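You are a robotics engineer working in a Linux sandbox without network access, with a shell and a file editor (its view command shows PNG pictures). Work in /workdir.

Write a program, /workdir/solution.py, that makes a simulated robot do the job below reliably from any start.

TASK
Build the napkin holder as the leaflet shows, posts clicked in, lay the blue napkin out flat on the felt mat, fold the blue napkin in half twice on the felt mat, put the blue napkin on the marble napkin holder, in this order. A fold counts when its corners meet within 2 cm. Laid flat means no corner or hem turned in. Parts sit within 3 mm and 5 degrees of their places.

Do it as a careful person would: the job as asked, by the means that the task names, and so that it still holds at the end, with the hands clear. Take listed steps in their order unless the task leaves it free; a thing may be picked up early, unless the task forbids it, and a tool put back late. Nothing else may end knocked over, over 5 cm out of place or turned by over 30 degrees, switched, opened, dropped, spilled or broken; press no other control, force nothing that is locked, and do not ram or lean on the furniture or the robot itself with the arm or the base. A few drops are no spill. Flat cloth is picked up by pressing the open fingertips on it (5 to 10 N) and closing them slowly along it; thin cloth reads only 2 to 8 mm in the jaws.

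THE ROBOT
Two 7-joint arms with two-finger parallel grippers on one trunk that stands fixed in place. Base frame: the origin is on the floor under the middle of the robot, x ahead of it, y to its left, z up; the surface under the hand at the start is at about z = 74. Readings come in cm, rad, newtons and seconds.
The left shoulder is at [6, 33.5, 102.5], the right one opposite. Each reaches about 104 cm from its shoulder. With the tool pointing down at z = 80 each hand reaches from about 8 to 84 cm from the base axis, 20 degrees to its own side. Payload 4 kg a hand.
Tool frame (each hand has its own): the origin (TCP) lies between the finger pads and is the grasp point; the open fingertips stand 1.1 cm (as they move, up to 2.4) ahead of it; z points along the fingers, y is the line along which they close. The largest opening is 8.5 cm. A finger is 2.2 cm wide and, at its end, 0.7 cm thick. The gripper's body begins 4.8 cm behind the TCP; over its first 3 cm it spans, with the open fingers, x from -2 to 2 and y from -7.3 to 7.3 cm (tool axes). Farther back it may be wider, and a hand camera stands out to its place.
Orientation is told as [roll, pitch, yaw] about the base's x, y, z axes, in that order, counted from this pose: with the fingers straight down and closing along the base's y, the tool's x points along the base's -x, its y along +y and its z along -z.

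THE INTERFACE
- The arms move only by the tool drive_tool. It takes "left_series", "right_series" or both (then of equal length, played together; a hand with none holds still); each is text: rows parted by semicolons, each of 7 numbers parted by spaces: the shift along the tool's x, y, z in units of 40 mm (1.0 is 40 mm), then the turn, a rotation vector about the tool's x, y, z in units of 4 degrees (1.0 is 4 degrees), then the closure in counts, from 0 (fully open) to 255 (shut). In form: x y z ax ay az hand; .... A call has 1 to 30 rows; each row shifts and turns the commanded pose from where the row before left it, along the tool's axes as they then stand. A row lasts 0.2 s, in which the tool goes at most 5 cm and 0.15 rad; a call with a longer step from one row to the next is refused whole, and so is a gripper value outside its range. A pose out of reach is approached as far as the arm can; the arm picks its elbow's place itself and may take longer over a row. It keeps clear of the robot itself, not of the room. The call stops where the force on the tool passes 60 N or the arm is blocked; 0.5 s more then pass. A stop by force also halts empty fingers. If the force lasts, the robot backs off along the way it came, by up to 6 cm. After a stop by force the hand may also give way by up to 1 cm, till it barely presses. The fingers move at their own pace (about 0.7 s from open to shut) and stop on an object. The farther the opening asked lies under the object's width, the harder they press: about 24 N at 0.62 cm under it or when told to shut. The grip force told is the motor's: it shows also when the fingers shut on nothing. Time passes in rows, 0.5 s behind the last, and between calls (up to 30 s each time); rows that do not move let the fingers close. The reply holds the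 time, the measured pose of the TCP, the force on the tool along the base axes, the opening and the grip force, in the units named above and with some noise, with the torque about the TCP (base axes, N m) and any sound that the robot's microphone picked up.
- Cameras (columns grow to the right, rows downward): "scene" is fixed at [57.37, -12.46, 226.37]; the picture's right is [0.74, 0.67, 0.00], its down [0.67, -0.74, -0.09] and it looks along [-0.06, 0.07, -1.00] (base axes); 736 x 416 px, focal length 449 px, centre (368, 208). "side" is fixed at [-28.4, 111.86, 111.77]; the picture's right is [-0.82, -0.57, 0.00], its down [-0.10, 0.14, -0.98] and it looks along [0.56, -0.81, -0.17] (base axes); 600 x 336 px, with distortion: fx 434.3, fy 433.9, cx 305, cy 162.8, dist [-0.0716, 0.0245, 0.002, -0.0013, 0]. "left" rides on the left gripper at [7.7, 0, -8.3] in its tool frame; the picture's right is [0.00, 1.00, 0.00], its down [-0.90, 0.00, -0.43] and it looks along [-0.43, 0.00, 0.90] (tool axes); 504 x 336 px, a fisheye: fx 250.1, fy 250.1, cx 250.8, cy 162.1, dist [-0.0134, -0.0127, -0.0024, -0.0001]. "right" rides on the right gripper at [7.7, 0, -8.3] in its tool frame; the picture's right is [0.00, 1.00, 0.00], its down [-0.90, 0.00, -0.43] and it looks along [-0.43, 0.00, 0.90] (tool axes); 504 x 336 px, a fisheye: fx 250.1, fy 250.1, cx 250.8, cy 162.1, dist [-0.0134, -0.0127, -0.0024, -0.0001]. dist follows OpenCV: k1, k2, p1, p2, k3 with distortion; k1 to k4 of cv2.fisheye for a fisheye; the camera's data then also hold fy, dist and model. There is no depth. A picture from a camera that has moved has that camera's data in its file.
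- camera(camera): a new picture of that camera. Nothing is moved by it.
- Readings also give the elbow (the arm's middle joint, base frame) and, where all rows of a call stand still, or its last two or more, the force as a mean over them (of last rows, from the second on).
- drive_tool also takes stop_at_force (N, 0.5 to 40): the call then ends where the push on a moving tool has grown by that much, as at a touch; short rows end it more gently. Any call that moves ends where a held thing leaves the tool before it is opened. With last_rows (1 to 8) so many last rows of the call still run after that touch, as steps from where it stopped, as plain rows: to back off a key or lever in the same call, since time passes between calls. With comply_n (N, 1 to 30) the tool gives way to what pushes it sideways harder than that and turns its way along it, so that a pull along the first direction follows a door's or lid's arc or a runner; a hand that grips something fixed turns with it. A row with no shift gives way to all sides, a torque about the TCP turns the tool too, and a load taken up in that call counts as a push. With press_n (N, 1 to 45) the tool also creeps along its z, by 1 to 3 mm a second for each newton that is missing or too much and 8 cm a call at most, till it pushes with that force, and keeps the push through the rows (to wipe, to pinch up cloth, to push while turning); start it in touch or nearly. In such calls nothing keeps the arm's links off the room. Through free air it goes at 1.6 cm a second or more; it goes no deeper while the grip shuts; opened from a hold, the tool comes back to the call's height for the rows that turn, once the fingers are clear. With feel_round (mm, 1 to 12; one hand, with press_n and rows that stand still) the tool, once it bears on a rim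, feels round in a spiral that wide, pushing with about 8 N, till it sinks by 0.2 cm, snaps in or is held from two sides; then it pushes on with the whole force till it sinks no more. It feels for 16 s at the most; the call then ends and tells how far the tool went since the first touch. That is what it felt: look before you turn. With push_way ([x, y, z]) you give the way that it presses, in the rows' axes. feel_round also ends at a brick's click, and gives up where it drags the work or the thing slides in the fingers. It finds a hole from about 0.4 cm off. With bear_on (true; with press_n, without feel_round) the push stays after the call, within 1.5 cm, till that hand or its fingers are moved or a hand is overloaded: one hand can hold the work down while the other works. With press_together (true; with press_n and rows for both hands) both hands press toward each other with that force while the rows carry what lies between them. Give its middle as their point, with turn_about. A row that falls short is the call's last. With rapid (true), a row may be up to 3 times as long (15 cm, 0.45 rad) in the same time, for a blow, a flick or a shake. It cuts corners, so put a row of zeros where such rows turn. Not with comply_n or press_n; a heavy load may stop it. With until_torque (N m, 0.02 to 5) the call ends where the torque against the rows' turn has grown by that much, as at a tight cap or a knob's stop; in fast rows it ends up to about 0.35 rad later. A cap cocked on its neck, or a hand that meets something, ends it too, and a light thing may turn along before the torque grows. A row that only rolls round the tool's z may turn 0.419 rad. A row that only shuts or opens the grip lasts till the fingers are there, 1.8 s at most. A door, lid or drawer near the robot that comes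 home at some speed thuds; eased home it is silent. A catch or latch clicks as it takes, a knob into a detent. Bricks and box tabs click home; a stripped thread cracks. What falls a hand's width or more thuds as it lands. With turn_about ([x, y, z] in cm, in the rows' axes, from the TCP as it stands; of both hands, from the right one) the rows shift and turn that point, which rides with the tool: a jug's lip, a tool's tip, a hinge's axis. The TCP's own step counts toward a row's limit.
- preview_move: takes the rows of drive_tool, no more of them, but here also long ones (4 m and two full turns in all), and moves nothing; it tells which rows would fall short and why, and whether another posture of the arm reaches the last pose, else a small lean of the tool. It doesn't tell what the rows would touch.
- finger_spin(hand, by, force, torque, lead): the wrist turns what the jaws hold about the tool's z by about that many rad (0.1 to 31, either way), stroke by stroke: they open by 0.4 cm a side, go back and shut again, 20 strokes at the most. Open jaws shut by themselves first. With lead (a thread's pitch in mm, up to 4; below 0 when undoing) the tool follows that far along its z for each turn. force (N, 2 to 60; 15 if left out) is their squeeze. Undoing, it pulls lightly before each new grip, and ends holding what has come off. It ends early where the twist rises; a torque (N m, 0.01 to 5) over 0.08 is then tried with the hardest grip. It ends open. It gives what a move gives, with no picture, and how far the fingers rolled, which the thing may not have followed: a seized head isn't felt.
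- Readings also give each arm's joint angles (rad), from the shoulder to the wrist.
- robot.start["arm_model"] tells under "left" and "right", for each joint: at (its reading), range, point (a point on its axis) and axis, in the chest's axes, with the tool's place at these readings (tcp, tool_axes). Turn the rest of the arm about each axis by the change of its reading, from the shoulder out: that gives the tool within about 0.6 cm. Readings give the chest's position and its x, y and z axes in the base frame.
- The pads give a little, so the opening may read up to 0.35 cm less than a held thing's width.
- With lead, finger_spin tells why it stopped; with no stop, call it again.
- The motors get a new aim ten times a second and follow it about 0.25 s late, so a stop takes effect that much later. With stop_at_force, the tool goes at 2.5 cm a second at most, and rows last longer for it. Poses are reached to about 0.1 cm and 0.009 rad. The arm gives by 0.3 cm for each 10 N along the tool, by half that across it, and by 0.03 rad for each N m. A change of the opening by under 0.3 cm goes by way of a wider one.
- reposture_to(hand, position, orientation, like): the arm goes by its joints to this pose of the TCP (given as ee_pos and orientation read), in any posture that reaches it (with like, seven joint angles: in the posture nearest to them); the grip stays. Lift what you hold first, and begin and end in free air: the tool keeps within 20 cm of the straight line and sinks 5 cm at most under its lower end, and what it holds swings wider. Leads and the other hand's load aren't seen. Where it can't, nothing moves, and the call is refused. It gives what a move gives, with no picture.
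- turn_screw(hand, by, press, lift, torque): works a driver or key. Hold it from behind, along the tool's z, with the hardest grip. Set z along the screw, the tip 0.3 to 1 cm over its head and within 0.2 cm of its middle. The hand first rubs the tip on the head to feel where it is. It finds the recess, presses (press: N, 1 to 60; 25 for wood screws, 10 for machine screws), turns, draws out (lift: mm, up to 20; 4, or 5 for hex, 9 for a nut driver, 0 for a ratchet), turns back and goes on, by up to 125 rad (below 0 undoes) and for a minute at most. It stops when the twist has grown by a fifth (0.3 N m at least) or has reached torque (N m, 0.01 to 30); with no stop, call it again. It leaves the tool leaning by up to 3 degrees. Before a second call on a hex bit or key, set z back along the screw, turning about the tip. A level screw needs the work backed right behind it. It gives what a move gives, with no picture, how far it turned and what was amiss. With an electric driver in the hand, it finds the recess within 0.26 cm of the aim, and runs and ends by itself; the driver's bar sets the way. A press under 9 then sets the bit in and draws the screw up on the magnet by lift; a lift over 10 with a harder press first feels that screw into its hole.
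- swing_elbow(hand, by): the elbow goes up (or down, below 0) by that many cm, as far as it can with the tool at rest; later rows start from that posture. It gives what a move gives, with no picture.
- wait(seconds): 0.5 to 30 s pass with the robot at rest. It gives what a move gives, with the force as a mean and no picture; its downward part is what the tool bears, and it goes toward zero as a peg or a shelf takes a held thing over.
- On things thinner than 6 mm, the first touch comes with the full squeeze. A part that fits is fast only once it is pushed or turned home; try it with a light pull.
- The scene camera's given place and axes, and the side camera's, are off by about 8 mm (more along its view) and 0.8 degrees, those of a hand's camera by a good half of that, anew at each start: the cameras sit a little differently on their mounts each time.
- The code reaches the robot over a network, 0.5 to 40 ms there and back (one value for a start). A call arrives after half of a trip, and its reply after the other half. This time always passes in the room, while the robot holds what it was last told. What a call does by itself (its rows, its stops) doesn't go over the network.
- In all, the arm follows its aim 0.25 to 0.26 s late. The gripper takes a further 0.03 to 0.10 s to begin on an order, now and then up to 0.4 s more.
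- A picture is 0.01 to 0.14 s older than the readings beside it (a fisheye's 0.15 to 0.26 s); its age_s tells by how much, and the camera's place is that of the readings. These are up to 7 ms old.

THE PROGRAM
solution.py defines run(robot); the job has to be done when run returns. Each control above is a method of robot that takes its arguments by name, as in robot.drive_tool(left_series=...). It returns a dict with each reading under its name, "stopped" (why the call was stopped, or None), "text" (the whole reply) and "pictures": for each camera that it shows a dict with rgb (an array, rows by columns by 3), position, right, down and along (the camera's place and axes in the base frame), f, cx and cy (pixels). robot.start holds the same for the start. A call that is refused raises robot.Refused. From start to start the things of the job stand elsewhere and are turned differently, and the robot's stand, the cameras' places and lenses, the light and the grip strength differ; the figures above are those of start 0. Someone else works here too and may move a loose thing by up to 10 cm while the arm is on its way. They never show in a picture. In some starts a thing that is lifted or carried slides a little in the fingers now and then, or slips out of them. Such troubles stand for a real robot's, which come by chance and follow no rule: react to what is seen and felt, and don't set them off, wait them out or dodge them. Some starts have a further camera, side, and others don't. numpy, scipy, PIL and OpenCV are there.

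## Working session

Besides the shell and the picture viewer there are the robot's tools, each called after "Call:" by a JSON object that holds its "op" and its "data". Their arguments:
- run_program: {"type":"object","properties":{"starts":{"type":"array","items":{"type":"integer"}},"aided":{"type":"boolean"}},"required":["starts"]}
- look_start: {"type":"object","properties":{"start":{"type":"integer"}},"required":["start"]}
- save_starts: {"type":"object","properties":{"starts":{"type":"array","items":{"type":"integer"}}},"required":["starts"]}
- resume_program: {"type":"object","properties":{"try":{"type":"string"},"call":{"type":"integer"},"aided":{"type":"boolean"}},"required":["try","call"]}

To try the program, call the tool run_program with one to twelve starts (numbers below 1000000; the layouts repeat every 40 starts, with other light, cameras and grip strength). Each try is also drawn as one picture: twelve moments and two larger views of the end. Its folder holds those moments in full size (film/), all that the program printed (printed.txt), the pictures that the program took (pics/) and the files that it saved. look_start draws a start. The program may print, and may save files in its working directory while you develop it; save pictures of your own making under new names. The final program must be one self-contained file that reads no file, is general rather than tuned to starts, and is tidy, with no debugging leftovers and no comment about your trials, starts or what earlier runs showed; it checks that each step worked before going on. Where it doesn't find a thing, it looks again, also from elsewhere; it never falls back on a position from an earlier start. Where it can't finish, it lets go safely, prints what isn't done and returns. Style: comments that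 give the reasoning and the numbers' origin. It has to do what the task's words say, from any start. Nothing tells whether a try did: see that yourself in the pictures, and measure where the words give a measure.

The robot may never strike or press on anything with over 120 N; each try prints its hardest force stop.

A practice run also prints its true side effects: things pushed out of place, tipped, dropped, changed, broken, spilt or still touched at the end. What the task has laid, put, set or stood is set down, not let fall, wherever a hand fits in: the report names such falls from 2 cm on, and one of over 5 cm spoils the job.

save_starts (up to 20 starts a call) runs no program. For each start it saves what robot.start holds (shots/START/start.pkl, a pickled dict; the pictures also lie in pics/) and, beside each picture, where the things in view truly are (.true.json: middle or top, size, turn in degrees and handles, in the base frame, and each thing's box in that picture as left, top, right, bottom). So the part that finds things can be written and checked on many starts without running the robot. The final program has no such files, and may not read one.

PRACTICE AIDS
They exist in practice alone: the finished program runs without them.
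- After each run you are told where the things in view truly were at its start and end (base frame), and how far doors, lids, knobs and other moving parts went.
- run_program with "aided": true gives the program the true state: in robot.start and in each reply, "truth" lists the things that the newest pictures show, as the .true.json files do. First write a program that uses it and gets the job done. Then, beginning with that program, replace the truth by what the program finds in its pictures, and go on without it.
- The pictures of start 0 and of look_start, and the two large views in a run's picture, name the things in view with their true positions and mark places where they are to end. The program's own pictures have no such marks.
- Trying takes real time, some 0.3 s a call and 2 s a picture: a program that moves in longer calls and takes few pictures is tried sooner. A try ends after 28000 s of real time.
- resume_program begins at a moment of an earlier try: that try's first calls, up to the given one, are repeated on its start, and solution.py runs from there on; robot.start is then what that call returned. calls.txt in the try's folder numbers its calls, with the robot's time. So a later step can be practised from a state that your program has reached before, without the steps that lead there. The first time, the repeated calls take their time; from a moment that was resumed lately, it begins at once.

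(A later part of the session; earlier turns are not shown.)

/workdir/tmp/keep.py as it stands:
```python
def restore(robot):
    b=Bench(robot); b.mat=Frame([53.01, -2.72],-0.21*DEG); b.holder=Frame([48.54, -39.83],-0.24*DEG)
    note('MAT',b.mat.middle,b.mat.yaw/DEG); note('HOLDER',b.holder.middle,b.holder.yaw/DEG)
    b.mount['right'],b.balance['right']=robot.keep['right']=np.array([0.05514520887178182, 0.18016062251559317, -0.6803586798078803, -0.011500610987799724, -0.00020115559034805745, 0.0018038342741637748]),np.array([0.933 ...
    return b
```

```bash
cd /workdir && cat src/60_spread.py
```

```text
# ---------------------------------------------------------------------------------------------
# Handling the napkin
# ---------------------------------------------------------------------------------------------

PINCH = 3.6  # opening from which flat cloth buckles up into a ridge that the jaws can hold
# A corner is pinched so that this ridge runs along one hem and out through the other, where it is free
# to rise. The middle between the fingers keeps so far from these hems that both stand wholly on cloth.
FROM_HEM, FROM_SIDE = 2.9, 1.5
# The knuckles, the finger links and the camera's housing, in the tool's axes.
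HAND_HULL = np.array([(x, y * side, z) for side in (-1, 1)
                      for x, y, z in ((-2, 7.3, -4.8), (2, 7.3, -4.8), (0, 4.5, -1), (10.5, 2.5, -7))])
Pinch = namedtuple("Pinch", "cost xy axes side")
# Where a corner is to go, the heading of the cloth from it there, and the side (1 is left) of the
# corner's middle line on which the hem lies that is to be held.
Goal = namedtuple("Goal", "xy runs hem")


class Cloth:
    """What the hands can do with cloth."""

    def __init__(self, bench):
        self.bench, self.arms, self.mat = bench, bench.arms, bench.mat
        self.side = {}  # for each hand that is shut on cloth: its camera's side, counted from the way the cloth runs

    def holds(self, hand):
        """Cloth reads 0.8 mm or more, empty jaws under 0.3 mm."""
        return hand in self.side and 0.045 < self.arms.opening(hand) < 1.6

    def holds_firmly(self, hand):
        """A ridge that reaches well up between the pads reads 1.5 mm or more."""
        return self.holds(hand) and self.arms.opening(hand) > 0.145

    def overview(self, hand, xy, z=116):
        """The napkin's outline, looked for from elsewhere too if it isn't seen whole at the given place."""
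        bench, mat = self.bench, self.mat
        bench.rise(hand, 88)
        self.arms.straighten(hand, SWIVEL[hand], 0.6)
        for place in (xy, mat.place(2, 25 if hand == "left" else -5), mat.place(8, 5)):
            views = [bench.look_at(hand, at(place, MAT_Z), z, mat.yaw, 20 * DEG, 0)]
            outline = find_napkin(views, mat.place(2, 3), (32, 54), MAT_Z + 0.2)
            if outline and len(outline.cut):
                views.append(bench.look_at(hand, at((place + outline.cut.mean(0)) / 2, MAT_Z), z, mat.yaw, 20 * DEG))
                outline = find_napkin(views, mat.place(2, 3), (32, 54), MAT_Z + 0.2)
            if outline and outline.share > 0.08:
                note('OUTLINE', outline.share, mat.local(outline.box.middle), outline.size, outline.box.yaw / DEG, outline.dent, [round(c.angle / DEG) for c in outline.corners], napkin())  # DEV
                return outline
        raise Failed("the napkin was not found")

    def cramped(self, position, axes):
        """How deep the hand would reach into the space of the holder's rails and posts."""
        points = position + HAND_HULL @ axes.T
        depth = np.c_[SOCKET_OFF + 1.6 - np.abs(self.bench.holder.local(points)), RAIL_SEATED_Z + 2 - points[:, 2]]
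        return max(0.0, depth.min(1).max())

    def pinch_pose(self, hand, corner, goal, deeper=0.0):
        """Where and how to pinch a corner.

        Where the arm's range or the holder forbid the best pose, the ridge runs along the other hem or askew.
        """
        turning = wrap(goal.runs - heading(corner.inward)) - outward(hand, goal.xy) + outward(hand, corner.xy)
        narrowing = (FROM_HEM + PINCH / 2) / math.tan(np.clip(corner.angle, 60 * DEG, 90 * DEG))
        options = []
        for hem, half, askew in itertools.product((1, -1), (0, math.pi), (0, 20 * DEG, -20 * DEG)):
            along = heading(corner.inward) + hem * corner.angle / 2
            xy = Frame(corner.xy, along).place(FROM_SIDE + narrowing + deeper + abs(askew), -hem * (FROM_HEM + deeper))
            side = along + half + askew
            pose = tips(at(xy, MAT_Z), level(hand, at(xy, MAT_Z), side))
            wound = wrap(side - outward(hand, xy))
            cost = (self.bench.trouble(hand, *pose) + 5 * self.cramped(*pose) + 3 * abs(askew) + 0.05 * half
                    + 1.5 * (hem != goal.hem) + 4 * max(0, max(abs(wound), abs(wound + turning)) - 140 * DEG)
                    + 5 * (not self.is_level_under(xy, side)))
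            options.append(Pinch(cost, xy, pose[1], hem * 45 * DEG + half + askew))
        return min(options, key=lambda option: option.cost)

    def is_level_under(self, xy, side):
        """Whether both fingers stand on one level there: a finger jams on the mat's edge."""
        spots = [Frame(xy, side).place(a, b) for a in (-0.9, 0.9) for b in (-2.3, 2.3)]
        return len({self.bench.floor(spot) for spot in spots}) == 1

    def close_look(self, hand, corner, goal):
        """The same corner seen from close by, or None if the napkin is no longer there."""
        floor = self.bench.floor(corner.xy)
        side = heading(self.pinch_pose(hand, corner, goal).axes[:, 0])
        self.bench.rise(hand, 86)
        view = self.bench.look_at(hand, at(corner.xy + corner.inward, floor), 88, side, 10 * DEG, 0)
        outline = find_napkin([view], corner.xy, 10, floor + 0.25)
        if outline is None:
            return None
        near = [other for other in outline.corners if norm(other.xy - corner.xy) < 2.5]
        if near:
            return min(near, key=lambda other: norm(other.xy - corner.xy))
        return corner if outline.covers(corner.xy + corner.inward * 2)[0] else None

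    def land(self, spots, opening, force):
        """Bring the fingertips down on {hand: (xy, axes)} till each feels a force."""
        floors = {hand: self.bench.floor(xy) for hand, (xy, _) in spots.items()}
        for hand in spots:
            self.bench.rise(hand, floors[hand] + 6)
        for height, speed in ((6.0, 20), (1.6, 10)):
            self.arms.move({hand: (at(xy, floors[hand] + height) - tip_ahead(opening) * axes[:, 2], axes, grip_for(opening))
                            for hand, (xy, axes) in spots.items()}, speed=speed)
        for hand in spots:
            self.arms.shift(hand, -UP * 2.8, speed=3, stop_at_force=force)

    def pinch(self, spots, force=8, drift=np.zeros(3)):
        """Press the open fingertips on the cloth at {hand: (xy, axes)} and close them slowly.

        The hand moves by `drift` as they close, so that one finger can stay where it is.
        """
        arms = self.arms
        self.land(spots, PINCH, 3)
        steps = np.r_[0, 0, np.linspace(0, 1, 9), 1]  # smaller steps would go by way of wider openings
        arms.play({hand: [(arms.aim[hand][0] + drift * k, arms.aim[hand][1], grip_for(PINCH * (1 - k))) for k in steps]
                   for hand in spots}, press_n=force)
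        arms.move({hand: (arms.position(hand) + UP * 0.3, None) for hand in spots}, rest=2)
        note('PINCHED', {hand[0]: arms.opening(hand) for hand in spots})  # DEV

    def unpinch(self, hands, slide=0.0):
        """Undo pinches: bear on the cloth and open, so that the outer finger spreads the ridge toward the hem.

        The inner finger stays where it is, or follows by `slide` and draws the cloth behind it straight.
        """
        arms, paths = self.arms, {}
        for hand in hands:
            arms.shift(hand, -UP * 2.0, speed=3, stop_at_force=2)
        for hand in hands:
            position, axes = arms.aim[hand]
            closing = at(unit(axes[:2, 1]), 0)
            out = closing * np.clip(-2 * closing[:2] @ way(self.runs(hand)), -1, 1)
            paths[hand] = [(position + out * (2.1 + slide) * k, axes, grip_for(4.2 * k)) for k in np.r_[0, np.linspace(0, 1, 10), 1]]
            del self.side[hand]
        arms.play(paths, lambda: True, press_n=4)
        self.lift_off(hands)

    def take_corners(self, corners, goals):
        """Pinch {hand: corner}, again and deeper where the jaws get no firm hold. True if all hold cloth."""
        for deeper in (0.0, 0.4, 1.0):
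            loose, spots = [hand for hand in corners if not self.holds_firmly(hand)], {}
            if deeper:
                self.unpinch(loose)
            for hand in loose:
                corner = self.close_look(hand, corners[hand], goals[hand])
                note('CORNER', hand, corner and (corner.xy.round(1).tolist(), round(heading(corner.inward) / DEG), round(corner.angle / DEG)), corner and corner_off(corner.xy))  # DEV
                if corner is None:
                    return False
                cost, xy, axes, self.side[hand] = self.pinch_pose(hand, corner, goals[hand], deeper)
                note('POSE', cost, round(self.side[hand] / DEG), goals[hand].hem)  # DEV
                spots[hand] = (xy, axes)
                self.arms.go(hand, *tips(at(xy, 84), axes, grip_for(PINCH)))
            self.pinch(spots)
            if all(map(self.holds_firmly, corners)):
                break
        return all(map(self.holds, corners))

    def fingertips(self, hand):
        position, axes = self.arms.pose(hand)
        return position + 2.45 * axes[:, 2]

    def runs(self, hand):
        """The heading in which the cloth runs from the hand that holds it."""
        axes = self.arms.aim[hand][1]
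        upright = turn(unit(np.cross(axes[:, 2], -UP)) * math.acos(np.clip(-axes[2, 2], -1, 1))) @ axes
        return heading(upright[:, 0]) - self.side[hand]

    def span(self):
        return norm((self.fingertips("left") - self.fingertips("right"))[:2])

    def follow(self, goals, speed, rest=0):
        """Move through goals with cloth in the hands; False if it is lost."""
        def held():
            return all(map(self.holds, goals[0]))

        return held() and self.arms.move(goals, speed=speed, rest=rest, still_held=held) and held()

    def carry(self, ways, speed=15, rest=0, lean=easy):
        """The same for [{hand: (place of the fingertips, heading of the cloth from them)}]."""
        return self.follow([{hand: tips(position, lean(hand, position, runs + self.side[hand]))
                             for hand, (position, runs) in goal.items()} for goal in ways], speed, rest)

    def let_go(self):
        """Put down what the hands hold, open them and lift them off."""
        arms, mat = self.arms, self.mat
        hanging = [hand for hand in HANDS if self.holds(hand) and self.fingertips(hand)[2] > MAT_Z + 3]
        if len(hanging) == 1:
            hand, other = hanging[0], HANDS[hanging[0] == "left"]
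            self.release([other])
            self.bench.park(other)
            self.draw_out(hand)
        elif hanging:
            middle = (self.fingertips("left") + self.fingertips("right")) / 2
            back = mat.place(*np.clip(mat.local(middle), (-5, 0), (5, 20))) - middle[:2]
            arms.move([{hand: (arms.aim[hand][0] + at(back, down), None) for hand in HANDS}
                       for down in (0, MAT_Z + 3 - middle[2])], speed=12)
        self.release(HANDS)

    def draw_out(self, hand):
        """Let the napkin hang from one hand and draw it down toward that hand's side.

        The left hand has room for 14 cm of drag. The napkin hangs up to 48 cm.
        """
        mat, runs = self.mat, self.mat.yaw - SIDE[hand] * math.pi / 2
        ahead = max(-6.0, 50 - mat.middle[0])
        if hand == "left":
            up, down = ((12, 49.5), (-15, 52.5)), ((-2, 47), (14, 35), (45, 3.5), (49, 1.5))
        else:
            up, down = ((5, 51), (30, 51)), ((22, 45), (-13, 6), (-15, 1.5))
        now = self.fingertips(hand)
        clear = 126 if self.mat.local(now)[1] < -20 else 98  # over the holder, it must first hang clear of the rails
        up, down = ([at(mat.place(ahead, left), MAT_Z + height) for left, height in part] for part in (up, down))
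        return (self.carry([{hand: (position, runs)} for position in [at(now, max(now[2], clear))] + up], speed=20, rest=3)
                and self.carry([{hand: (position, runs)} for position in down]))

    def release(self, hands):
        """Open the hands that are shut and lift them off."""
        arms = self.arms
        hands = [hand for hand in hands if self.side.pop(hand, None) is not None]
        if hands:
            arms.move({hand: (None, None, grip_for(PINCH)) for hand in hands}, rest=1)
            self.lift_off(hands)

    def lift_off(self, hands):
        self.arms.move({hand: (self.bench.above(hand, self.arms.aim[hand][0][2] + 7), None) for hand in hands}, speed=12)


# ---------------------------------------------------------------------------------------------
# Laying the napkin out
# ---------------------------------------------------------------------------------------------

class Track(Frame):
    """A way along which both hands draw the napkin down, from `first` to `last`."""

    def __init__(self, middle, yaw, first, last):
        super().__init__(middle, yaw)
        self.first, self.last = first, last

    def goal(self, hand, ahead=0.0, span=EDGE, runs=135 * DEG):
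        """Where a hand is on this way, with the cloth running off at the angle `runs` from it."""
        side = SIDE[hand] * (1 if self.ahead[0] > 0 else -1)
        return Goal(self.place(ahead, side * span / 2), self.yaw - side * runs, side)


class Spreader(Cloth):
    """Hanging cloth sorts itself: its lowest tip is a true corner, and that trails when the cloth is
    drawn down over the table. So any grip gives one corner, the two grips together give its neighbour,
    and two neighbours open the whole napkin."""

    def __init__(self, bench):
        super().__init__(bench)
        mat = self.mat
        # The held hem ends 4.7 cm beyond `last`, and upright hands reach to x = 74.5. On the way back, the
        # napkin starts clear of the leaflet; hung by a diagonal, it keeps left of the leaflet and the holder.
        self.forward = Track(mat.middle, mat.yaw, -24, min(13.6, 74.5 - mat.middle[0]))
        self.backward = Track(mat.middle, mat.yaw + math.pi, -18.5, 15.0)
        self.diagonal = Track(mat.place(0, 13), mat.yaw + math.pi, -20, 13)

    def spread(self):
        """Work on the napkin till it lies flat on the mat; returns its outline."""
        bench, mat = self.bench, self.mat
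        bench.park("right")
        outline, held_at, smoothed, stuck = self.overview("left", mat.place(0, 15)), [], 0, 0
        for _ in range(14):
            if self.is_flat(outline):
                return outline
            hem = None
            try:
                if smoothed < 2 and self.nearly_flat(outline):
                    smoothed += 1
                    self.smooth(outline)
                else:
                    hem, smoothed = self.best_hem(outline, held_at) if stuck < 2 else None, 0
                    held_at = self.lay_by_hem(*hem) if hem else self.unravel(outline)
                    note('DONE', bool(held_at), self.bench.robot.n, self.arms.state['clock'])  # DEV
            except bench.robot.Refused:
                held_at = []
            self.let_go()
            bench.park("right")
            outline = self.overview("left", mat.place(-4, 2))
            stuck = stuck + 1 if hem and outline.share < 0.7 else 0
        raise Failed("the napkin does not lie flat")

    def is_flat(self, outline):
        """A corner turned in is blunt and shortens a diagonal; a hem turned in shortens or dents a side."""
        ends = outline.ends
        side, diagonal = (np.linalg.norm(ends - np.roll(ends, k, axis=0), axis=1).min() for k in (1, 2))
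        on_mat = np.all(np.abs(self.mat.local(outline.rim)) < MAT_HALF)
        sharp = all(any(norm(corner.xy - end) < 1 and 74 * DEG < corner.angle < 104 * DEG for corner in outline.corners)
                    for end in ends)
        note('FLAT?', outline.share, side, diagonal, outline.dent, on_mat, sharp)  # DEV
        return (on_mat and sharp and outline.share > 0.945 and outline.dent < 1.2
                and side > EDGE - 1.5 and diagonal > EDGE * math.sqrt(2) - 2.6)

    def nearly_flat(self, outline):
        """Whether each corner lies open and within a short slide of its place."""
        for signs in itertools.product((-1, 1), repeat=2):
            end = outline.end(*signs)
            if norm(self.mat.local(end) - np.array(signs) * EDGE / 2) > 6.5 or not any(
                    norm(corner.xy - end) < 1.5 and 62 * DEG < corner.angle < 110 * DEG for corner in outline.corners):
                return False
        return outline.share > 0.86

    def smooth(self, outline):
        """Slide the corners out to those of a true square with shut fingertips, which draws out the slack."""
        arms, mat = self.arms, self.mat
        off = mat.local(outline.box.middle)
        middle = np.clip(off, -1.0, 1.0)
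        first = -1 if off[0] > 0 else 1  # pull the napkin toward the mat's middle rather than push it
        for ahead in (first, -first):
            if ahead != first:
                self.bench.park("right")
                outline = self.overview("left", mat.place(-4, 0))
                if self.is_flat(outline):
                    return
            spots, slides = {}, {}
            for hand in HANDS:
                signs = np.array([ahead, SIDE[hand]])
                end = outline.end(*signs)
                xy = end + unit(outline.cells[np.linalg.norm(outline.cells - end, axis=1) < 5].mean(0) - end) * 2.2
                slides[hand] = at(mat.place(*(middle + signs * EDGE / 2)) - end, 0)
                spots[hand] = (xy, easy(hand, at(xy + slides[hand][:2] / 2, MAT_Z), mat.yaw + 60 * DEG))
            note('SMOOTH', ahead, *slides.values())  # DEV
            self.bench.rise("right", 92)
            arms.move({hand: tips(at(xy, 88), axes, 255) for hand, (xy, axes) in spots.items()})
            self.land(spots, 0.0, 2)
            arms.move({hand: (arms.aim[hand][0] + slides[hand], None) for hand in HANDS}, speed=4, press_n=3)
            self.lift_off(HANDS)

    def best_hem(self, outline, held_at):
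        """Two corners that look like the ends of one hem, by hand, and the track to lay them down on.

        Those last held are the least likely to lie open. The same face stays up on either track, so
        that the pinched corners don't roll over.
        """
        options = []
        for a, b in itertools.permutations(filter(self.can_pinch, outline.corners), 2):
            moving = left_of(unit(b.xy - a.xy))  # from the cloth across the hem; seen this way, a lies on the left
            if 27 < norm(b.xy - a.xy) < 39.5 and np.mean((outline.cells - a.xy) @ moving > 2) < 0.06:
                onward = abs(wrap(heading(moving) - self.mat.yaw)) < 112 * DEG
                track, corners = (self.forward, dict(zip(HANDS, (a, b)))) if onward else (self.backward, dict(zip(HANDS, (b, a))))
                pinches = {hand: self.pinch_pose(hand, corner, track.goal(hand)) for hand, corner in corners.items()}
                cost = (abs(norm(b.xy - a.xy) - EDGE + 1) / 4 + 0.4 * abs(wrap(heading(moving) - track.yaw))
                        + 0.5 * crowding({hand: tips(at(pinch.xy, MAT_Z), pinch.axes) for hand, pinch in pinches.items()}))
                for hand, corner in corners.items():
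                    cost += (abs(corner.angle - 90 * DEG) / (20 * DEG) + 0.4 * pinches[hand].cost
                             + 0.6 * any(norm(corner.xy - xy) < 8 for xy in held_at))
                options.append((cost, corners, track))
        note('HEMS', [(round(o[0], 1), round(o[2].yaw / DEG), [self.mat.local(c.xy).round().tolist() for c in o[1].values()]) for o in options])  # DEV
        options = [option for option in options if option[0] < 9]
        return min(options, key=lambda option: option[0])[1:] if options and outline.share > 0.46 else None

    def can_pinch(self, corner):
        """Whether there is level table under this corner, away from the holder."""
        spot = corner.xy + corner.inward * 3.3
        ahead, left = self.mat.local(spot)
        return (-19.5 < ahead < 24 and -20 < left < 48.5
                and any(self.is_level_under(spot, heading(corner.inward) + hem * corner.angle / 2) for hem in (1, -1)))

    def unravel(self, outline):
        """From any heap to a napkin laid down by two neighbouring corners. Returns where they lie, or []."""
        mat, bench = self.mat, self.bench
        goal = Goal(mat.place(0, 15), mat.yaw - math.pi / 2, 1)

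        def merit(corner):
            """The farther out a tip lies, the likelier it is a true corner."""
            pinch = self.pinch_pose("left", corner, goal)
            poses = {"left": tips(at(pinch.xy, MAT_Z), pinch.axes), "right": self.arms.aim["right"]}
            return norm(corner.xy - outline.middle) - pinch.cost - 3 * crowding(poses)

        ends = [corner for corner in outline.corners if self.can_pinch(corner) and corner.angle < 115 * DEG]
        corner = max(ends, key=merit, default=Corner(outline.middle + mat.left * 3, -mat.left, math.pi))
        for tries_left in (2, 1, 0):
            if not (self.take_corners({"left": corner}, {"left": goal}) and self.draw_out("left")):
                return []
            outline = self.overview("right", mat.place(-5, 8), 108)
            held = self.fingertips("left")[:2]
            corner = outline.tip(unit(outline.middle - held))
            span = norm(corner.xy - held) - FROM_HEM
            note('SINGLE', span, corner.angle / DEG, corner_off(corner.xy), corner_off(held))  # DEV
            if self.can_pinch(corner) and (span > 34.5 and 60 * DEG < corner.angle < 110 * DEG or not tries_left):
                break
            self.release(["left"])
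            bench.park("right")
        else:
            return []
        if not self.take_corners({"right": corner}, {"right": self.forward.goal("right")}):
            return []
        # The farthest that a corner of a square can hang below a chord that starts at its neighbour.
        hang = min(EDGE ** 2 / (self.span() + 3), EDGE - 2)
        if not (self.hang_up(self.diagonal, self.span() - 1, hang, 90 * DEG) and self.draw_down(self.diagonal, hang, 90 * DEG)):
            return []
        self.release(["left"])
        corner = self.overview("left", mat.place(0, 18), 108).tip(mat.ahead)
        length = norm(corner.xy - self.fingertips("right")[:2])
        note('APEX', length, corner.angle / DEG, corner_off(corner.xy), corner_off(self.fingertips("right")))  # DEV
        # Two layers may lie there; set well inside the hems, the fingers take the upper one alone.
        if 24 < length < EDGE + 2 and self.take_corners({"left": corner}, {"left": self.forward.goal("left")}):
            return self.lay_out(self.forward)
        return []

    def both(self, track, ahead, height, span, runs):
        goals = {hand: track.goal(hand, ahead, span, runs) for hand in HANDS}
        return {hand: (at(goal.xy, MAT_Z + height), goal.runs) for hand, goal in goals.items()}

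    def hang_up(self, track, span, hang, runs):
        """Lift the napkin between both hands till it hangs free over the start of a track."""
        now = {hand: self.fingertips(hand)[:2] for hand in HANDS}
        middle = (now["left"] + now["right"]) / 2
        turned = wrap(heading(now["left"] - now["right"]) - heading(track.goal("left").xy - track.goal("right").xy))
        slack = min(self.span() - 2, span)
        ways = [{hand: (at(now[hand] + unit(middle - now[hand]), MAT_Z + 10), self.runs(hand)) for hand in HANDS}]
        # It swings round over the middle of the mat, away from the leaflet and the rails.
        over = self.mat.place(*np.clip(self.mat.local(middle), (-6, 2), (2, 20)))
        for place, k, height in (((middle + over) / 2, 0.7, 0.6), (over, 0.35, 0.9), (over, 0.0, 1.05)):
            swung = self.both(Track(place, track.yaw, 0, 0), 0, hang * height, slack, runs)
            ways.append({hand: (at(place, 0) + turn(UP * turned * k) @ (position - at(place, 0)), cloth + turned * k)
                         for hand, (position, cloth) in swung.items()})
        return self.carry(ways) and self.carry([self.both(track, track.first, hang + 2.5, span, runs)], speed=12, rest=3)

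    def draw_down(self, track, hang, runs, low=0.7):
        """Lay the hanging napkin along a track, a little flatter than 45 degrees so that its end trails."""
        span, travel = self.span(), min(track.last - track.first, hang + 8)
        steps = ((0, 1), (0.28, 0.75), (0.53, 0.5), (0.75, 0.25), (0.95, 0))
        ways = [self.both(track, track.first + travel * k, hang * height + max(0.7, low * (1 - height)), span, runs)
                for k, height in steps]
        return self.carry(ways + [self.both(track, track.last, low, span, runs)], speed=12)

    def lay_by_hem(self, corners, track):
        self.bench.rise("left", 90)
        return self.lay_out(track) if self.take_corners(corners, {hand: track.goal(hand) for hand in HANDS}) else []

    def lay_out(self, track):
        """Hang the napkin up by the hem between the hands, stretch that and lay it down. Returns where they let go."""
        arms, hang, runs = self.arms, EDGE - FROM_HEM - PINCH / 2, 135 * DEG
        longest = EDGE - 2 * FROM_SIDE + 1.5
        if not self.hang_up(track, min(self.span() - 1, longest - 4), hang, runs):
            return []
        # A hem pulls with 1.5 N when it is straight, and a firm pinch holds 4 N.
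        apart = at(unit((self.fingertips("left") - self.fingertips("right"))[:2]), 0) * (longest - self.span()) / 2
        arms.move({hand: (arms.aim[hand][0] + apart * SIDE[hand], None) for hand in HANDS}, speed=0.7, stop_at_force=1.5)
        note('LAY', round(track.yaw / DEG), self.span(), arms.force("left"), arms.force("right"), arms.opening("left"), arms.opening("right"))  # DEV
        arms.move({hand: (arms.aim[hand][0] - unit(apart) * 0.2 * SIDE[hand], None) for hand in HANDS})
        # The strip beyond the pinches hangs down. It stays off the felt, and meets it on a short way back.
        if not (self.draw_down(track, hang, runs, 2.0)
                and self.carry([self.both(track, track.last - 1.3, 0.6, self.span() - 0.2, runs)], speed=6, lean=level)):
            return []
        held_at = [self.fingertips(hand)[:2] for hand in HANDS]
        note('LAID', self.bench.robot.n, gaps_now(1))  # DEV
        self.unpinch(HANDS, 1.6)
        return held_at
```

```bash
cd /workdir; ls; ls src dev; wc -l src/*; cat dev/B.sh dev/R.sh
```

```text
__pycache__
dev
pics
runs
shots
solution.py
src
src_074
start0
tmp
dev:
B.sh
R.sh
X.sh
_x.py
ap.py
b.sh
base0.py
c0.py
c1.py
c10.py
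c11.py
c12.py
c13.py
c14.py
c15.py
c16.py
c17.py
c18.py
c19.py
c2.py
c20.py
c21.py
c22.py
c23.py
c24.py
c25.py
c26.py
c3.py
c4.py
c5.py
c6.py
c7.py
c8.py
c9.py
e1.py
e2.py
ld.py
lg.sh
m1.py
m10.py
m11.py
m12.py
m13.py
m2.py
m3.py
m4.py
m5.py
m6.py
m7.py
m8.py
m9.py
mock.py
mont.py
n.sh
ov.py
spy.py
t2.py
t3.py
t_cal.py
t_hand.py
t_head.py
t_parts.py
tp.py
v.sh
vz.sh

src:
10_head.py
20_motion.py
25_cloth_motion.py
30_vision.py
35_parts.py
37_outline.py
40_work.py
50_holder.py
60_spread.py
70_fold.py
80_run.py
    79 src/10_head.py
   236 src/20_motion.py
    21 src/25_cloth_motion.py
   188 src/30_vision.py
   298 src/35_parts.py
    86 src/37_outline.py
   121 src/40_work.py
   490 src/50_holder.py
   450 src/60_spread.py
   210 src/70_fold.py
    64 src/80_run.py
  2243 total
#!/bin/bash
cd /workdir; cat src/[1-8]*.py dev/spy.py dev/$1.py > solution.py; python -c "import solution"
#!/bin/bash
# R.sh RUN MAIN: build for resuming RUN (restores calibration, mat and holder)
cd /workdir; python - "$1" <<'P' > tmp/keep.py
import sys,pickle,re,glob,numpy as np,os
d='runs/'+sys.argv[1]; s=d.split('start')[-1]
k=pickle.load(open(d+'/pics.pkl','rb'))[-1]['keep']
L=open(d+'/log.txt').read()
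def fr(n):
    m=re.findall(r'## %s (\[.*?\]) (\S+)'%n,L)[-1]; return 'Frame(%s,%s*DEG)'%m
print('def restore(robot):\n    b=Bench(robot); b.mat=%s; b.holder=%s'%(fr('MAT'),fr('HOLDER')))
print("    note('MAT',b.mat.middle,b.mat.yaw/DEG); note('HOLDER',b.holder.middle,b.holder.yaw/DEG)")
for h in k: print('    b.mount[%r],b.balance[%r]=robot.keep[%r]=np.array(%s),np.array(%s)'%(h,h,h,k[h][0].tolist(),np.array(k[h][1],float).tolist()))
print('    return b')
P
cat src/[1-8]*.py dev/spy.py tmp/keep.py dev/$2.py > solution.py; python -c "import solution"
```

```bash
cd /workdir; cat src/70_fold*.py; cat src/80_run*.py
```

```text
# ---------------------------------------------------------------------------------------------
# Folding the napkin and putting it on the holder
# ---------------------------------------------------------------------------------------------

HALF = EDGE / 2
HEM_FLAP, BACK_FLAP = 2.6, 6.3  # so much cloth stands up between the jaws when they clamp the hems or the back
FEED = 1.5
BEYOND = 1.4  # so far outside the edge the second finger waits


class Folder(Cloth):
    """A pinch takes the upper layer alone. To hold several, one hand pins them with one finger, the other
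    hand raises their edge against that finger, and the second finger shuts on them: a clamp."""

    def is_folded(self, outline, size):
        """A layer that falls short by some length leaves the other one longer by half of it."""
        note('FOLDED?', self.bench.robot.n, outline.size, outline.share * EDGE ** 2 / np.prod(size), outline.dent, napkin(), fold_gaps())  # DEV
        return np.all(outline.size < np.array(size) + 2.5) and outline.share * EDGE ** 2 > 0.85 * np.prod(size)

    def first_fold(self, outline):
        """Lift the napkin by the middles of its side hems: both halves hang alike, and are drawn down as one.

        The crease ends on the far side, and the right hand keeps its end. Returns the outline, or None.
        """
        arms, mat, box = self.arms, self.mat, outline.box
        spots = {}
        for hand in HANDS:
            hem = outline.nearest((outline.end(1, SIDE[hand]) + outline.end(-1, SIDE[hand])) / 2)
            spots[hand] = (hem - box.left * SIDE[hand] * 1.3, tool(box.yaw + math.pi / 2))
            self.side[hand] = 0.0
        self.bench.rise("right", 92)
        arms.move({hand: (at(xy, 95), axes) for hand, (xy, axes) in spots.items()})
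        self.pinch(spots)
        if not all(map(self.holds_firmly, HANDS)):
            self.unpinch(HANDS)
            return None
        span, axes = self.span(), tool(mat.yaw + math.pi / 2)
        crease = max(60 - mat.middle[0], 1.5)  # where both hands reach the second fold, with the hems on the mat
        aside = np.clip(mat.local(self.bench.holder.middle)[1] + 38.3, 1.3, 5)  # and the knuckles keep off the holder

        def both(ahead, height):
            return {hand: tips(at(mat.place(ahead, aside + SIDE[hand] * span / 2), MAT_Z + height), axes) for hand in HANDS}

        # The way down runs flat enough to keep the hems trailing, so that they can't curl under.
        if not (self.follow([both(0, 10), both(0, 20), both(crease - 22, 20)], 12, rest=4)
                and self.follow([both(crease - back, height) for back, height in ((20, 16), (14, 9), (6, 3.5), (0, 0.7))],
                                10, rest=2)):
            return None
        self.slip_off("left", mat.ahead, 2.5)
        outline = self.overview("left", mat.place(crease - 15, 3), 100)
        return outline if self.is_folded(outline, (HALF, EDGE)) else None

    def slip_off(self, hand, direction, length, climb=0.0):
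        """Open a hand while it moves on, so that the trailing finger doesn't push the cloth back."""
        position, axes = self.arms.aim[hand]
        self.arms.play({hand: [(position + at(direction, climb) * s, axes, grip_for(min(2 * s, 2.0)))
                               for s in np.arange(0.5, length + 0.1, 0.5)]}, lambda: True)
        self.lift_off([hand])
        del self.side[hand]

    def pin(self, hand, edge, inward, flap, axes, feed=0.0):
        """Bear on all layers with the inner finger, `flap` from their edge; the other one just clears the felt.

        The finger first slides inward by `feed`, and takes the upper layer along.
        """
        opening = flap + BEYOND
        axes = tilt(axes, inward, -0.18 / opening)
        self.land({hand: (edge + inward * (flap - opening / 2 - feed), axes)}, opening, 2)
        if feed:
            self.arms.shift(hand, at(inward * feed, 0), speed=2, press_n=2)
        self.arms.go(hand, rest=3, press_n=5.5, bear_on=True)
        note('PINNED', gaps_now(0))  # DEV

    def clamp(self, hand, inward, flap):
        """Shut the outer finger on the layers that stand up beside the pinning one."""
        arms, opening = self.arms, flap + BEYOND
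        position, axes = arms.aim[hand]
        self.side[hand], path = 0.0, []
        for k in np.r_[np.linspace(0, 1, 3 + round(1.2 * opening))[1:], 1, 1, 1]:
            rise = tip_ahead(opening * (1 - k)) - tip_ahead(opening) + 0.25 * k ** 2
            path.append((position + at(inward * k * opening / 2, rise), axes, grip_for(opening * (1 - k))))
        arms.play({hand: path}, lambda: True)
        note('SHUT', arms.opening("left"), arms.opening("right"), gaps_now(1))  # DEV
        return self.holds(hand)

    def second_fold(self, outline):
        """Carry the right half over onto the left one, by the crease's end and both near corners."""
        arms = self.arms
        near_right, near_left = outline.end(-1, -1), outline.end(-1, 1)
        hem = Frame(near_right, heading(near_left - near_right) - math.pi / 2)
        width, left, ahead = norm(near_left - near_right), at(hem.left, 0), at(hem.ahead, 0)
        pin, held, upright = at(hem.place(1.6, HEM_FLAP), MAT_Z + 0.1), self.fingertips("right"), tool(hem.yaw, 20 * DEG)

        def turned(part):
            """The right hand turns half round with its end of the crease; at first it leans away from the left one."""
            return tilt(tool(hem.yaw + math.pi * (0.5 - part)), hem.ahead, -10 * DEG * (1 - part))

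        arms.go("right", *tips(held + UP * 0.6, turned(0)), speed=8)
        arms.go("left", *tips(at(hem.place(1.6, 14), MAT_Z + 7), upright, grip_for(4.0)))  # under the right forearm
        self.pin("left", hem.place(1.6, 0), hem.left, HEM_FLAP, upright)
        reach = norm(pin - held)
        raised = [{"right": tips(pin + left * s + UP * z + ahead * math.sqrt(reach ** 2 - s ** 2 - z ** 2), turned(part))}
                  for s, z, part in ((-1, 4, 0), (2, 7, 0.2), (5, 8, 0.4), (8, 7, 0.5))]
        if not (self.follow(raised, 8, rest=2) and self.clamp("left", hem.left, HEM_FLAP)):
            self.side.setdefault("left", 0.0)
            return None
        # Each grip goes to its mirror image.
        starts = {"left": pin[:2], "right": held[:2]}
        ends = {hand: xy + hem.left * (width - 2 * hem.local(xy)[1]) for hand, xy in starts.items()}
        goals = []
        for k, height, part in ((0.25, 8, 0.5), (0.5, 10, 0.65), (0.75, 5.5, 0.9), (0.92, 2.4, 1), (1, 1.7, 1)):
            places = {hand: at(starts[hand] + (ends[hand] - starts[hand]) * k, MAT_Z + height) for hand in HANDS}
            places["right"] -= ahead * 1.2 * min(1, (part - 0.5) * 2)  # the ridge in its jaws has turned round too
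            leans = [tilt(turned(part), way(outward("right", places["right"])), lean * DEG) for lean in range(0, 31, 5)]
            goals.append({"left": tips(places["left"], tilt(upright, -hem.left, 50 * DEG * (part - 0.5))),
                          "right": tips(places["right"], min(leans, key=lambda axes: strain("right", *tips(places["right"], axes))))})
        if not self.follow(goals, 10, rest=2):
            return None
        note('DOWN2', self.bench.robot.n, gaps_now(1))  # DEV
        self.slip_off("left", hem.left, 3.0, 0.3)
        self.slip_off("right", hem.ahead, 2.5)
        self.bench.find_base()
        outline = self.overview("left", hem.place(7, width * 0.75), 94)
        return outline if self.is_folded(outline, (HALF, HALF)) else None

    def clamp_back(self, outline):
        """Clamp all four layers with the right hand; the left one raises the back by its near end."""
        arms, box = self.arms, outline.box
        back = outline.nearest((outline.end(-1, -1) + outline.end(1, -1)) / 2) + box.ahead * 0.5
        spot = outline.nearest(outline.end(-1, -1) + box.ahead * 2.0) + box.left * (2.6 - PINCH / 2)
        helping, holding = tilt(tool(box.yaw + math.pi, -25 * DEG), box.left, 3 * DEG), tool(box.yaw, -5 * DEG)
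        arms.straighten("left", SWIVEL["left"], 0.3)
        arms.go("left", *tips(at(spot, MAT_Z + 7), helping, grip_for(PINCH)))
        arms.go("right", *tips(at(back - box.left * 12 + box.ahead * 3, MAT_Z + 14), holding, 0))
        self.pin("right", back, box.left, BACK_FLAP, holding, FEED)
        # The inner finger pushes a little toward the hems, or the pinch would draw the upper layer from them.
        self.side["left"] = 0.0
        self.pinch({"left": (spot, helping)}, 5, at(box.left, 0) * (PINCH / 2 + 0.6))
        note('HELP', gaps_now(0))  # DEV
        start = arms.aim["left"][0]
        raised = [{"left": (start + at(box.left * left + box.ahead * ahead, up), None)}
                  for left, ahead, up in ((0.3, 0.2, 2), (1.5, 0.6, 3.8), (3.1, 1.0, 4.6))]
        clamped = self.follow(raised, 6, rest=2) and self.clamp("right", box.left, BACK_FLAP)
        self.side.setdefault("right", 0.0)
        arms.go("left", grip=grip_for(2.5), rest=1)
        del self.side["left"]
        arms.shift("left", at(-box.ahead * 4, 7), speed=12)
        self.bench.park("left")
        return clamped

    def put_on_holder(self, outline):
        """Carry the folded napkin by its back to the holder and draw it down on the marble. True if it lies well.

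        Cloth catches on the rails, so it comes in between the near posts. It first hangs beyond the
        table, whose edge then turns all its hems back alike.
        """
        arms, holder = self.arms, self.bench.holder
        if not self.clamp_back(outline):
            return False
        start, yaw, line = self.fingertips("right"), outline.box.yaw, 0.7  # the open side spreads wider
        lifted = [(start + at(outline.box.left * left, up), tool(yaw)) for left, up in ((1, 3.5), (2, 8.5))]
        lifted += [(at(self.mat.place(-3, 3), MAT_Z + 15), tool(yaw)), (at(holder.place(0, 24), 100), tool(holder.yaw))]
        axes = tool(holder.yaw + math.pi / 2)

        def over(ahead, z, lean=0.0, left=line):
            return at(holder.place(ahead, left), z), tilt(axes, -holder.ahead, lean * DEG)

        for way_points, speed in ((lifted, 10), ([over(-22, 100, 25), over(-22, 86.5, 25)], 15),
                                  ([over(-13, 86.5, 10), over(-8, 86), over(-2, 82), over(3.8, MARBLE_Z + 1)], 7)):
            if not self.follow([{"right": tips(*pose)} for pose in way_points], speed, rest=2):
                return False
            note('STAGE', gaps_now(0))  # DEV
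        note('DOWN3', self.bench.robot.n, gaps_now(1))  # DEV
        # The hand wipes forward as it rises, so that the flap falls that way.
        position = arms.aim["right"][0]
        arms.play({"right": [(position + at(holder.ahead * ahead, up), tilt(axes, -holder.ahead, lean * DEG), grip_for(opening))
                             for ahead, up, lean, opening in ((0.5, 0.2, 7, 1.2), (1.2, 0.5, 14, 1.8), (1.8, 1.4, 15, 2), (2.6, 2.7, 15, 2),
                                                              (3.6, 4, 15, 2), (4.8, 5, 15, 2), (6, 6, 15, 2), (7, 7.5, 15, 2))]},
                  lambda: True)
        del self.side["right"]
        outline = self.on_holder()
        return bool(outline) and self.is_folded(outline, (HALF, HALF)) and np.abs(holder.local(outline.rim)).max() < MARBLE_HALF

    def on_holder(self):
        """The outline of what lies on the marble."""
        holder = self.bench.holder
        self.bench.rise("right", 92)
        view = self.bench.look_at("right", at(holder.middle, MARBLE_Z), 96, holder.yaw, 20 * DEG, 0)
        outline = find_napkin([view], holder.middle, 20, MARBLE_Z + 0.3)
        note('PUT', outline and holder.local(outline.box.middle), outline and outline.box.yaw / DEG)  # DEV
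        return outline

    def fetch_back(self):
        """If the napkin lies on the holder, bring it to the mat again."""
        holder = self.bench.holder
        self.bench.park("left")
        for depth in (0.0, 1.5, 3.0):
            outline = self.on_holder()
            cells = outline.cells[np.abs(holder.local(outline.cells)).max(1) < 9] if outline else []
            if len(cells) * 0.15 ** 2 < 25:
                return
            xy = holder.place(*np.clip(holder.local(cells.mean(0)) + (depth, 0), -4, 4))
            self.side["right"] = 0.0
            self.arms.go("right", *tips(at(xy, 90), tool(holder.yaw), grip_for(PINCH)))
            self.pinch({"right": (xy, tool(holder.yaw))})
            if self.holds("right"):
                self.draw_out("right")
            self.release(["right"])


# ---------------------------------------------------------------------------------------------
# The job
# ---------------------------------------------------------------------------------------------

STEPS = ("build the holder", "lay the napkin flat", "fold it once", "fold it twice", "put it on the holder")


class Job:
    def __init__(self, robot):
        self.bench, self.done = Bench(robot), 0  # how many of the steps stand done
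        self.fitter = self.cloth = None

    def work(self):
        bench = self.bench
        bench.get_ready()
        bench.survey()
        for self.fitter in (PostFitter(bench), RailFitter(bench)):
            self.fitter.fit_all()
        note('BUILT', bench.robot.n, bench.arms.state['clock'])  # DEV
        bench.find_base()
        bench.park("right")
        bench.true_camera("left")
        for _ in range(5):
            self.done = 1
            if self.handle_napkin():
                return
            self.cloth.let_go()
            if self.done == 4:
                self.cloth.fetch_back()
        raise Failed("the napkin did not keep its folds")

    def handle_napkin(self):
        """One go at the napkin. Each step looks at what it did; after a miss, all starts from laying it flat."""
        self.cloth = Spreader(self.bench)
        outline = self.cloth.spread()
        note('FLAT', self.bench.robot.n, self.bench.arms.state['clock'])  # DEV
        self.done, self.cloth = 2, Folder(self.bench)
        for step in (self.cloth.first_fold, self.cloth.second_fold, self.cloth.put_on_holder):
            outline = step(outline)
            if not outline:
                return False
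            self.done += 1
        return True

    def stand_back(self):
        """Put down whatever is still held, and take the hands away."""
        if self.cloth:
            self.cloth.let_go()
        elif self.fitter and self.fitter.holds(0.5):
            self.fitter.set_down()
        for hand in HANDS:
            self.bench.park(hand)


def run(robot):
    job = Job(robot)
    for part in (job.work, job.stand_back):
        try:
            part()
        except (Failed, robot.Refused) as trouble:
            print("Stopped:", trouble)
    print("Not done: " + ", ".join(STEPS[job.done:]) if job.done < len(STEPS) else "All steps are done.")
```

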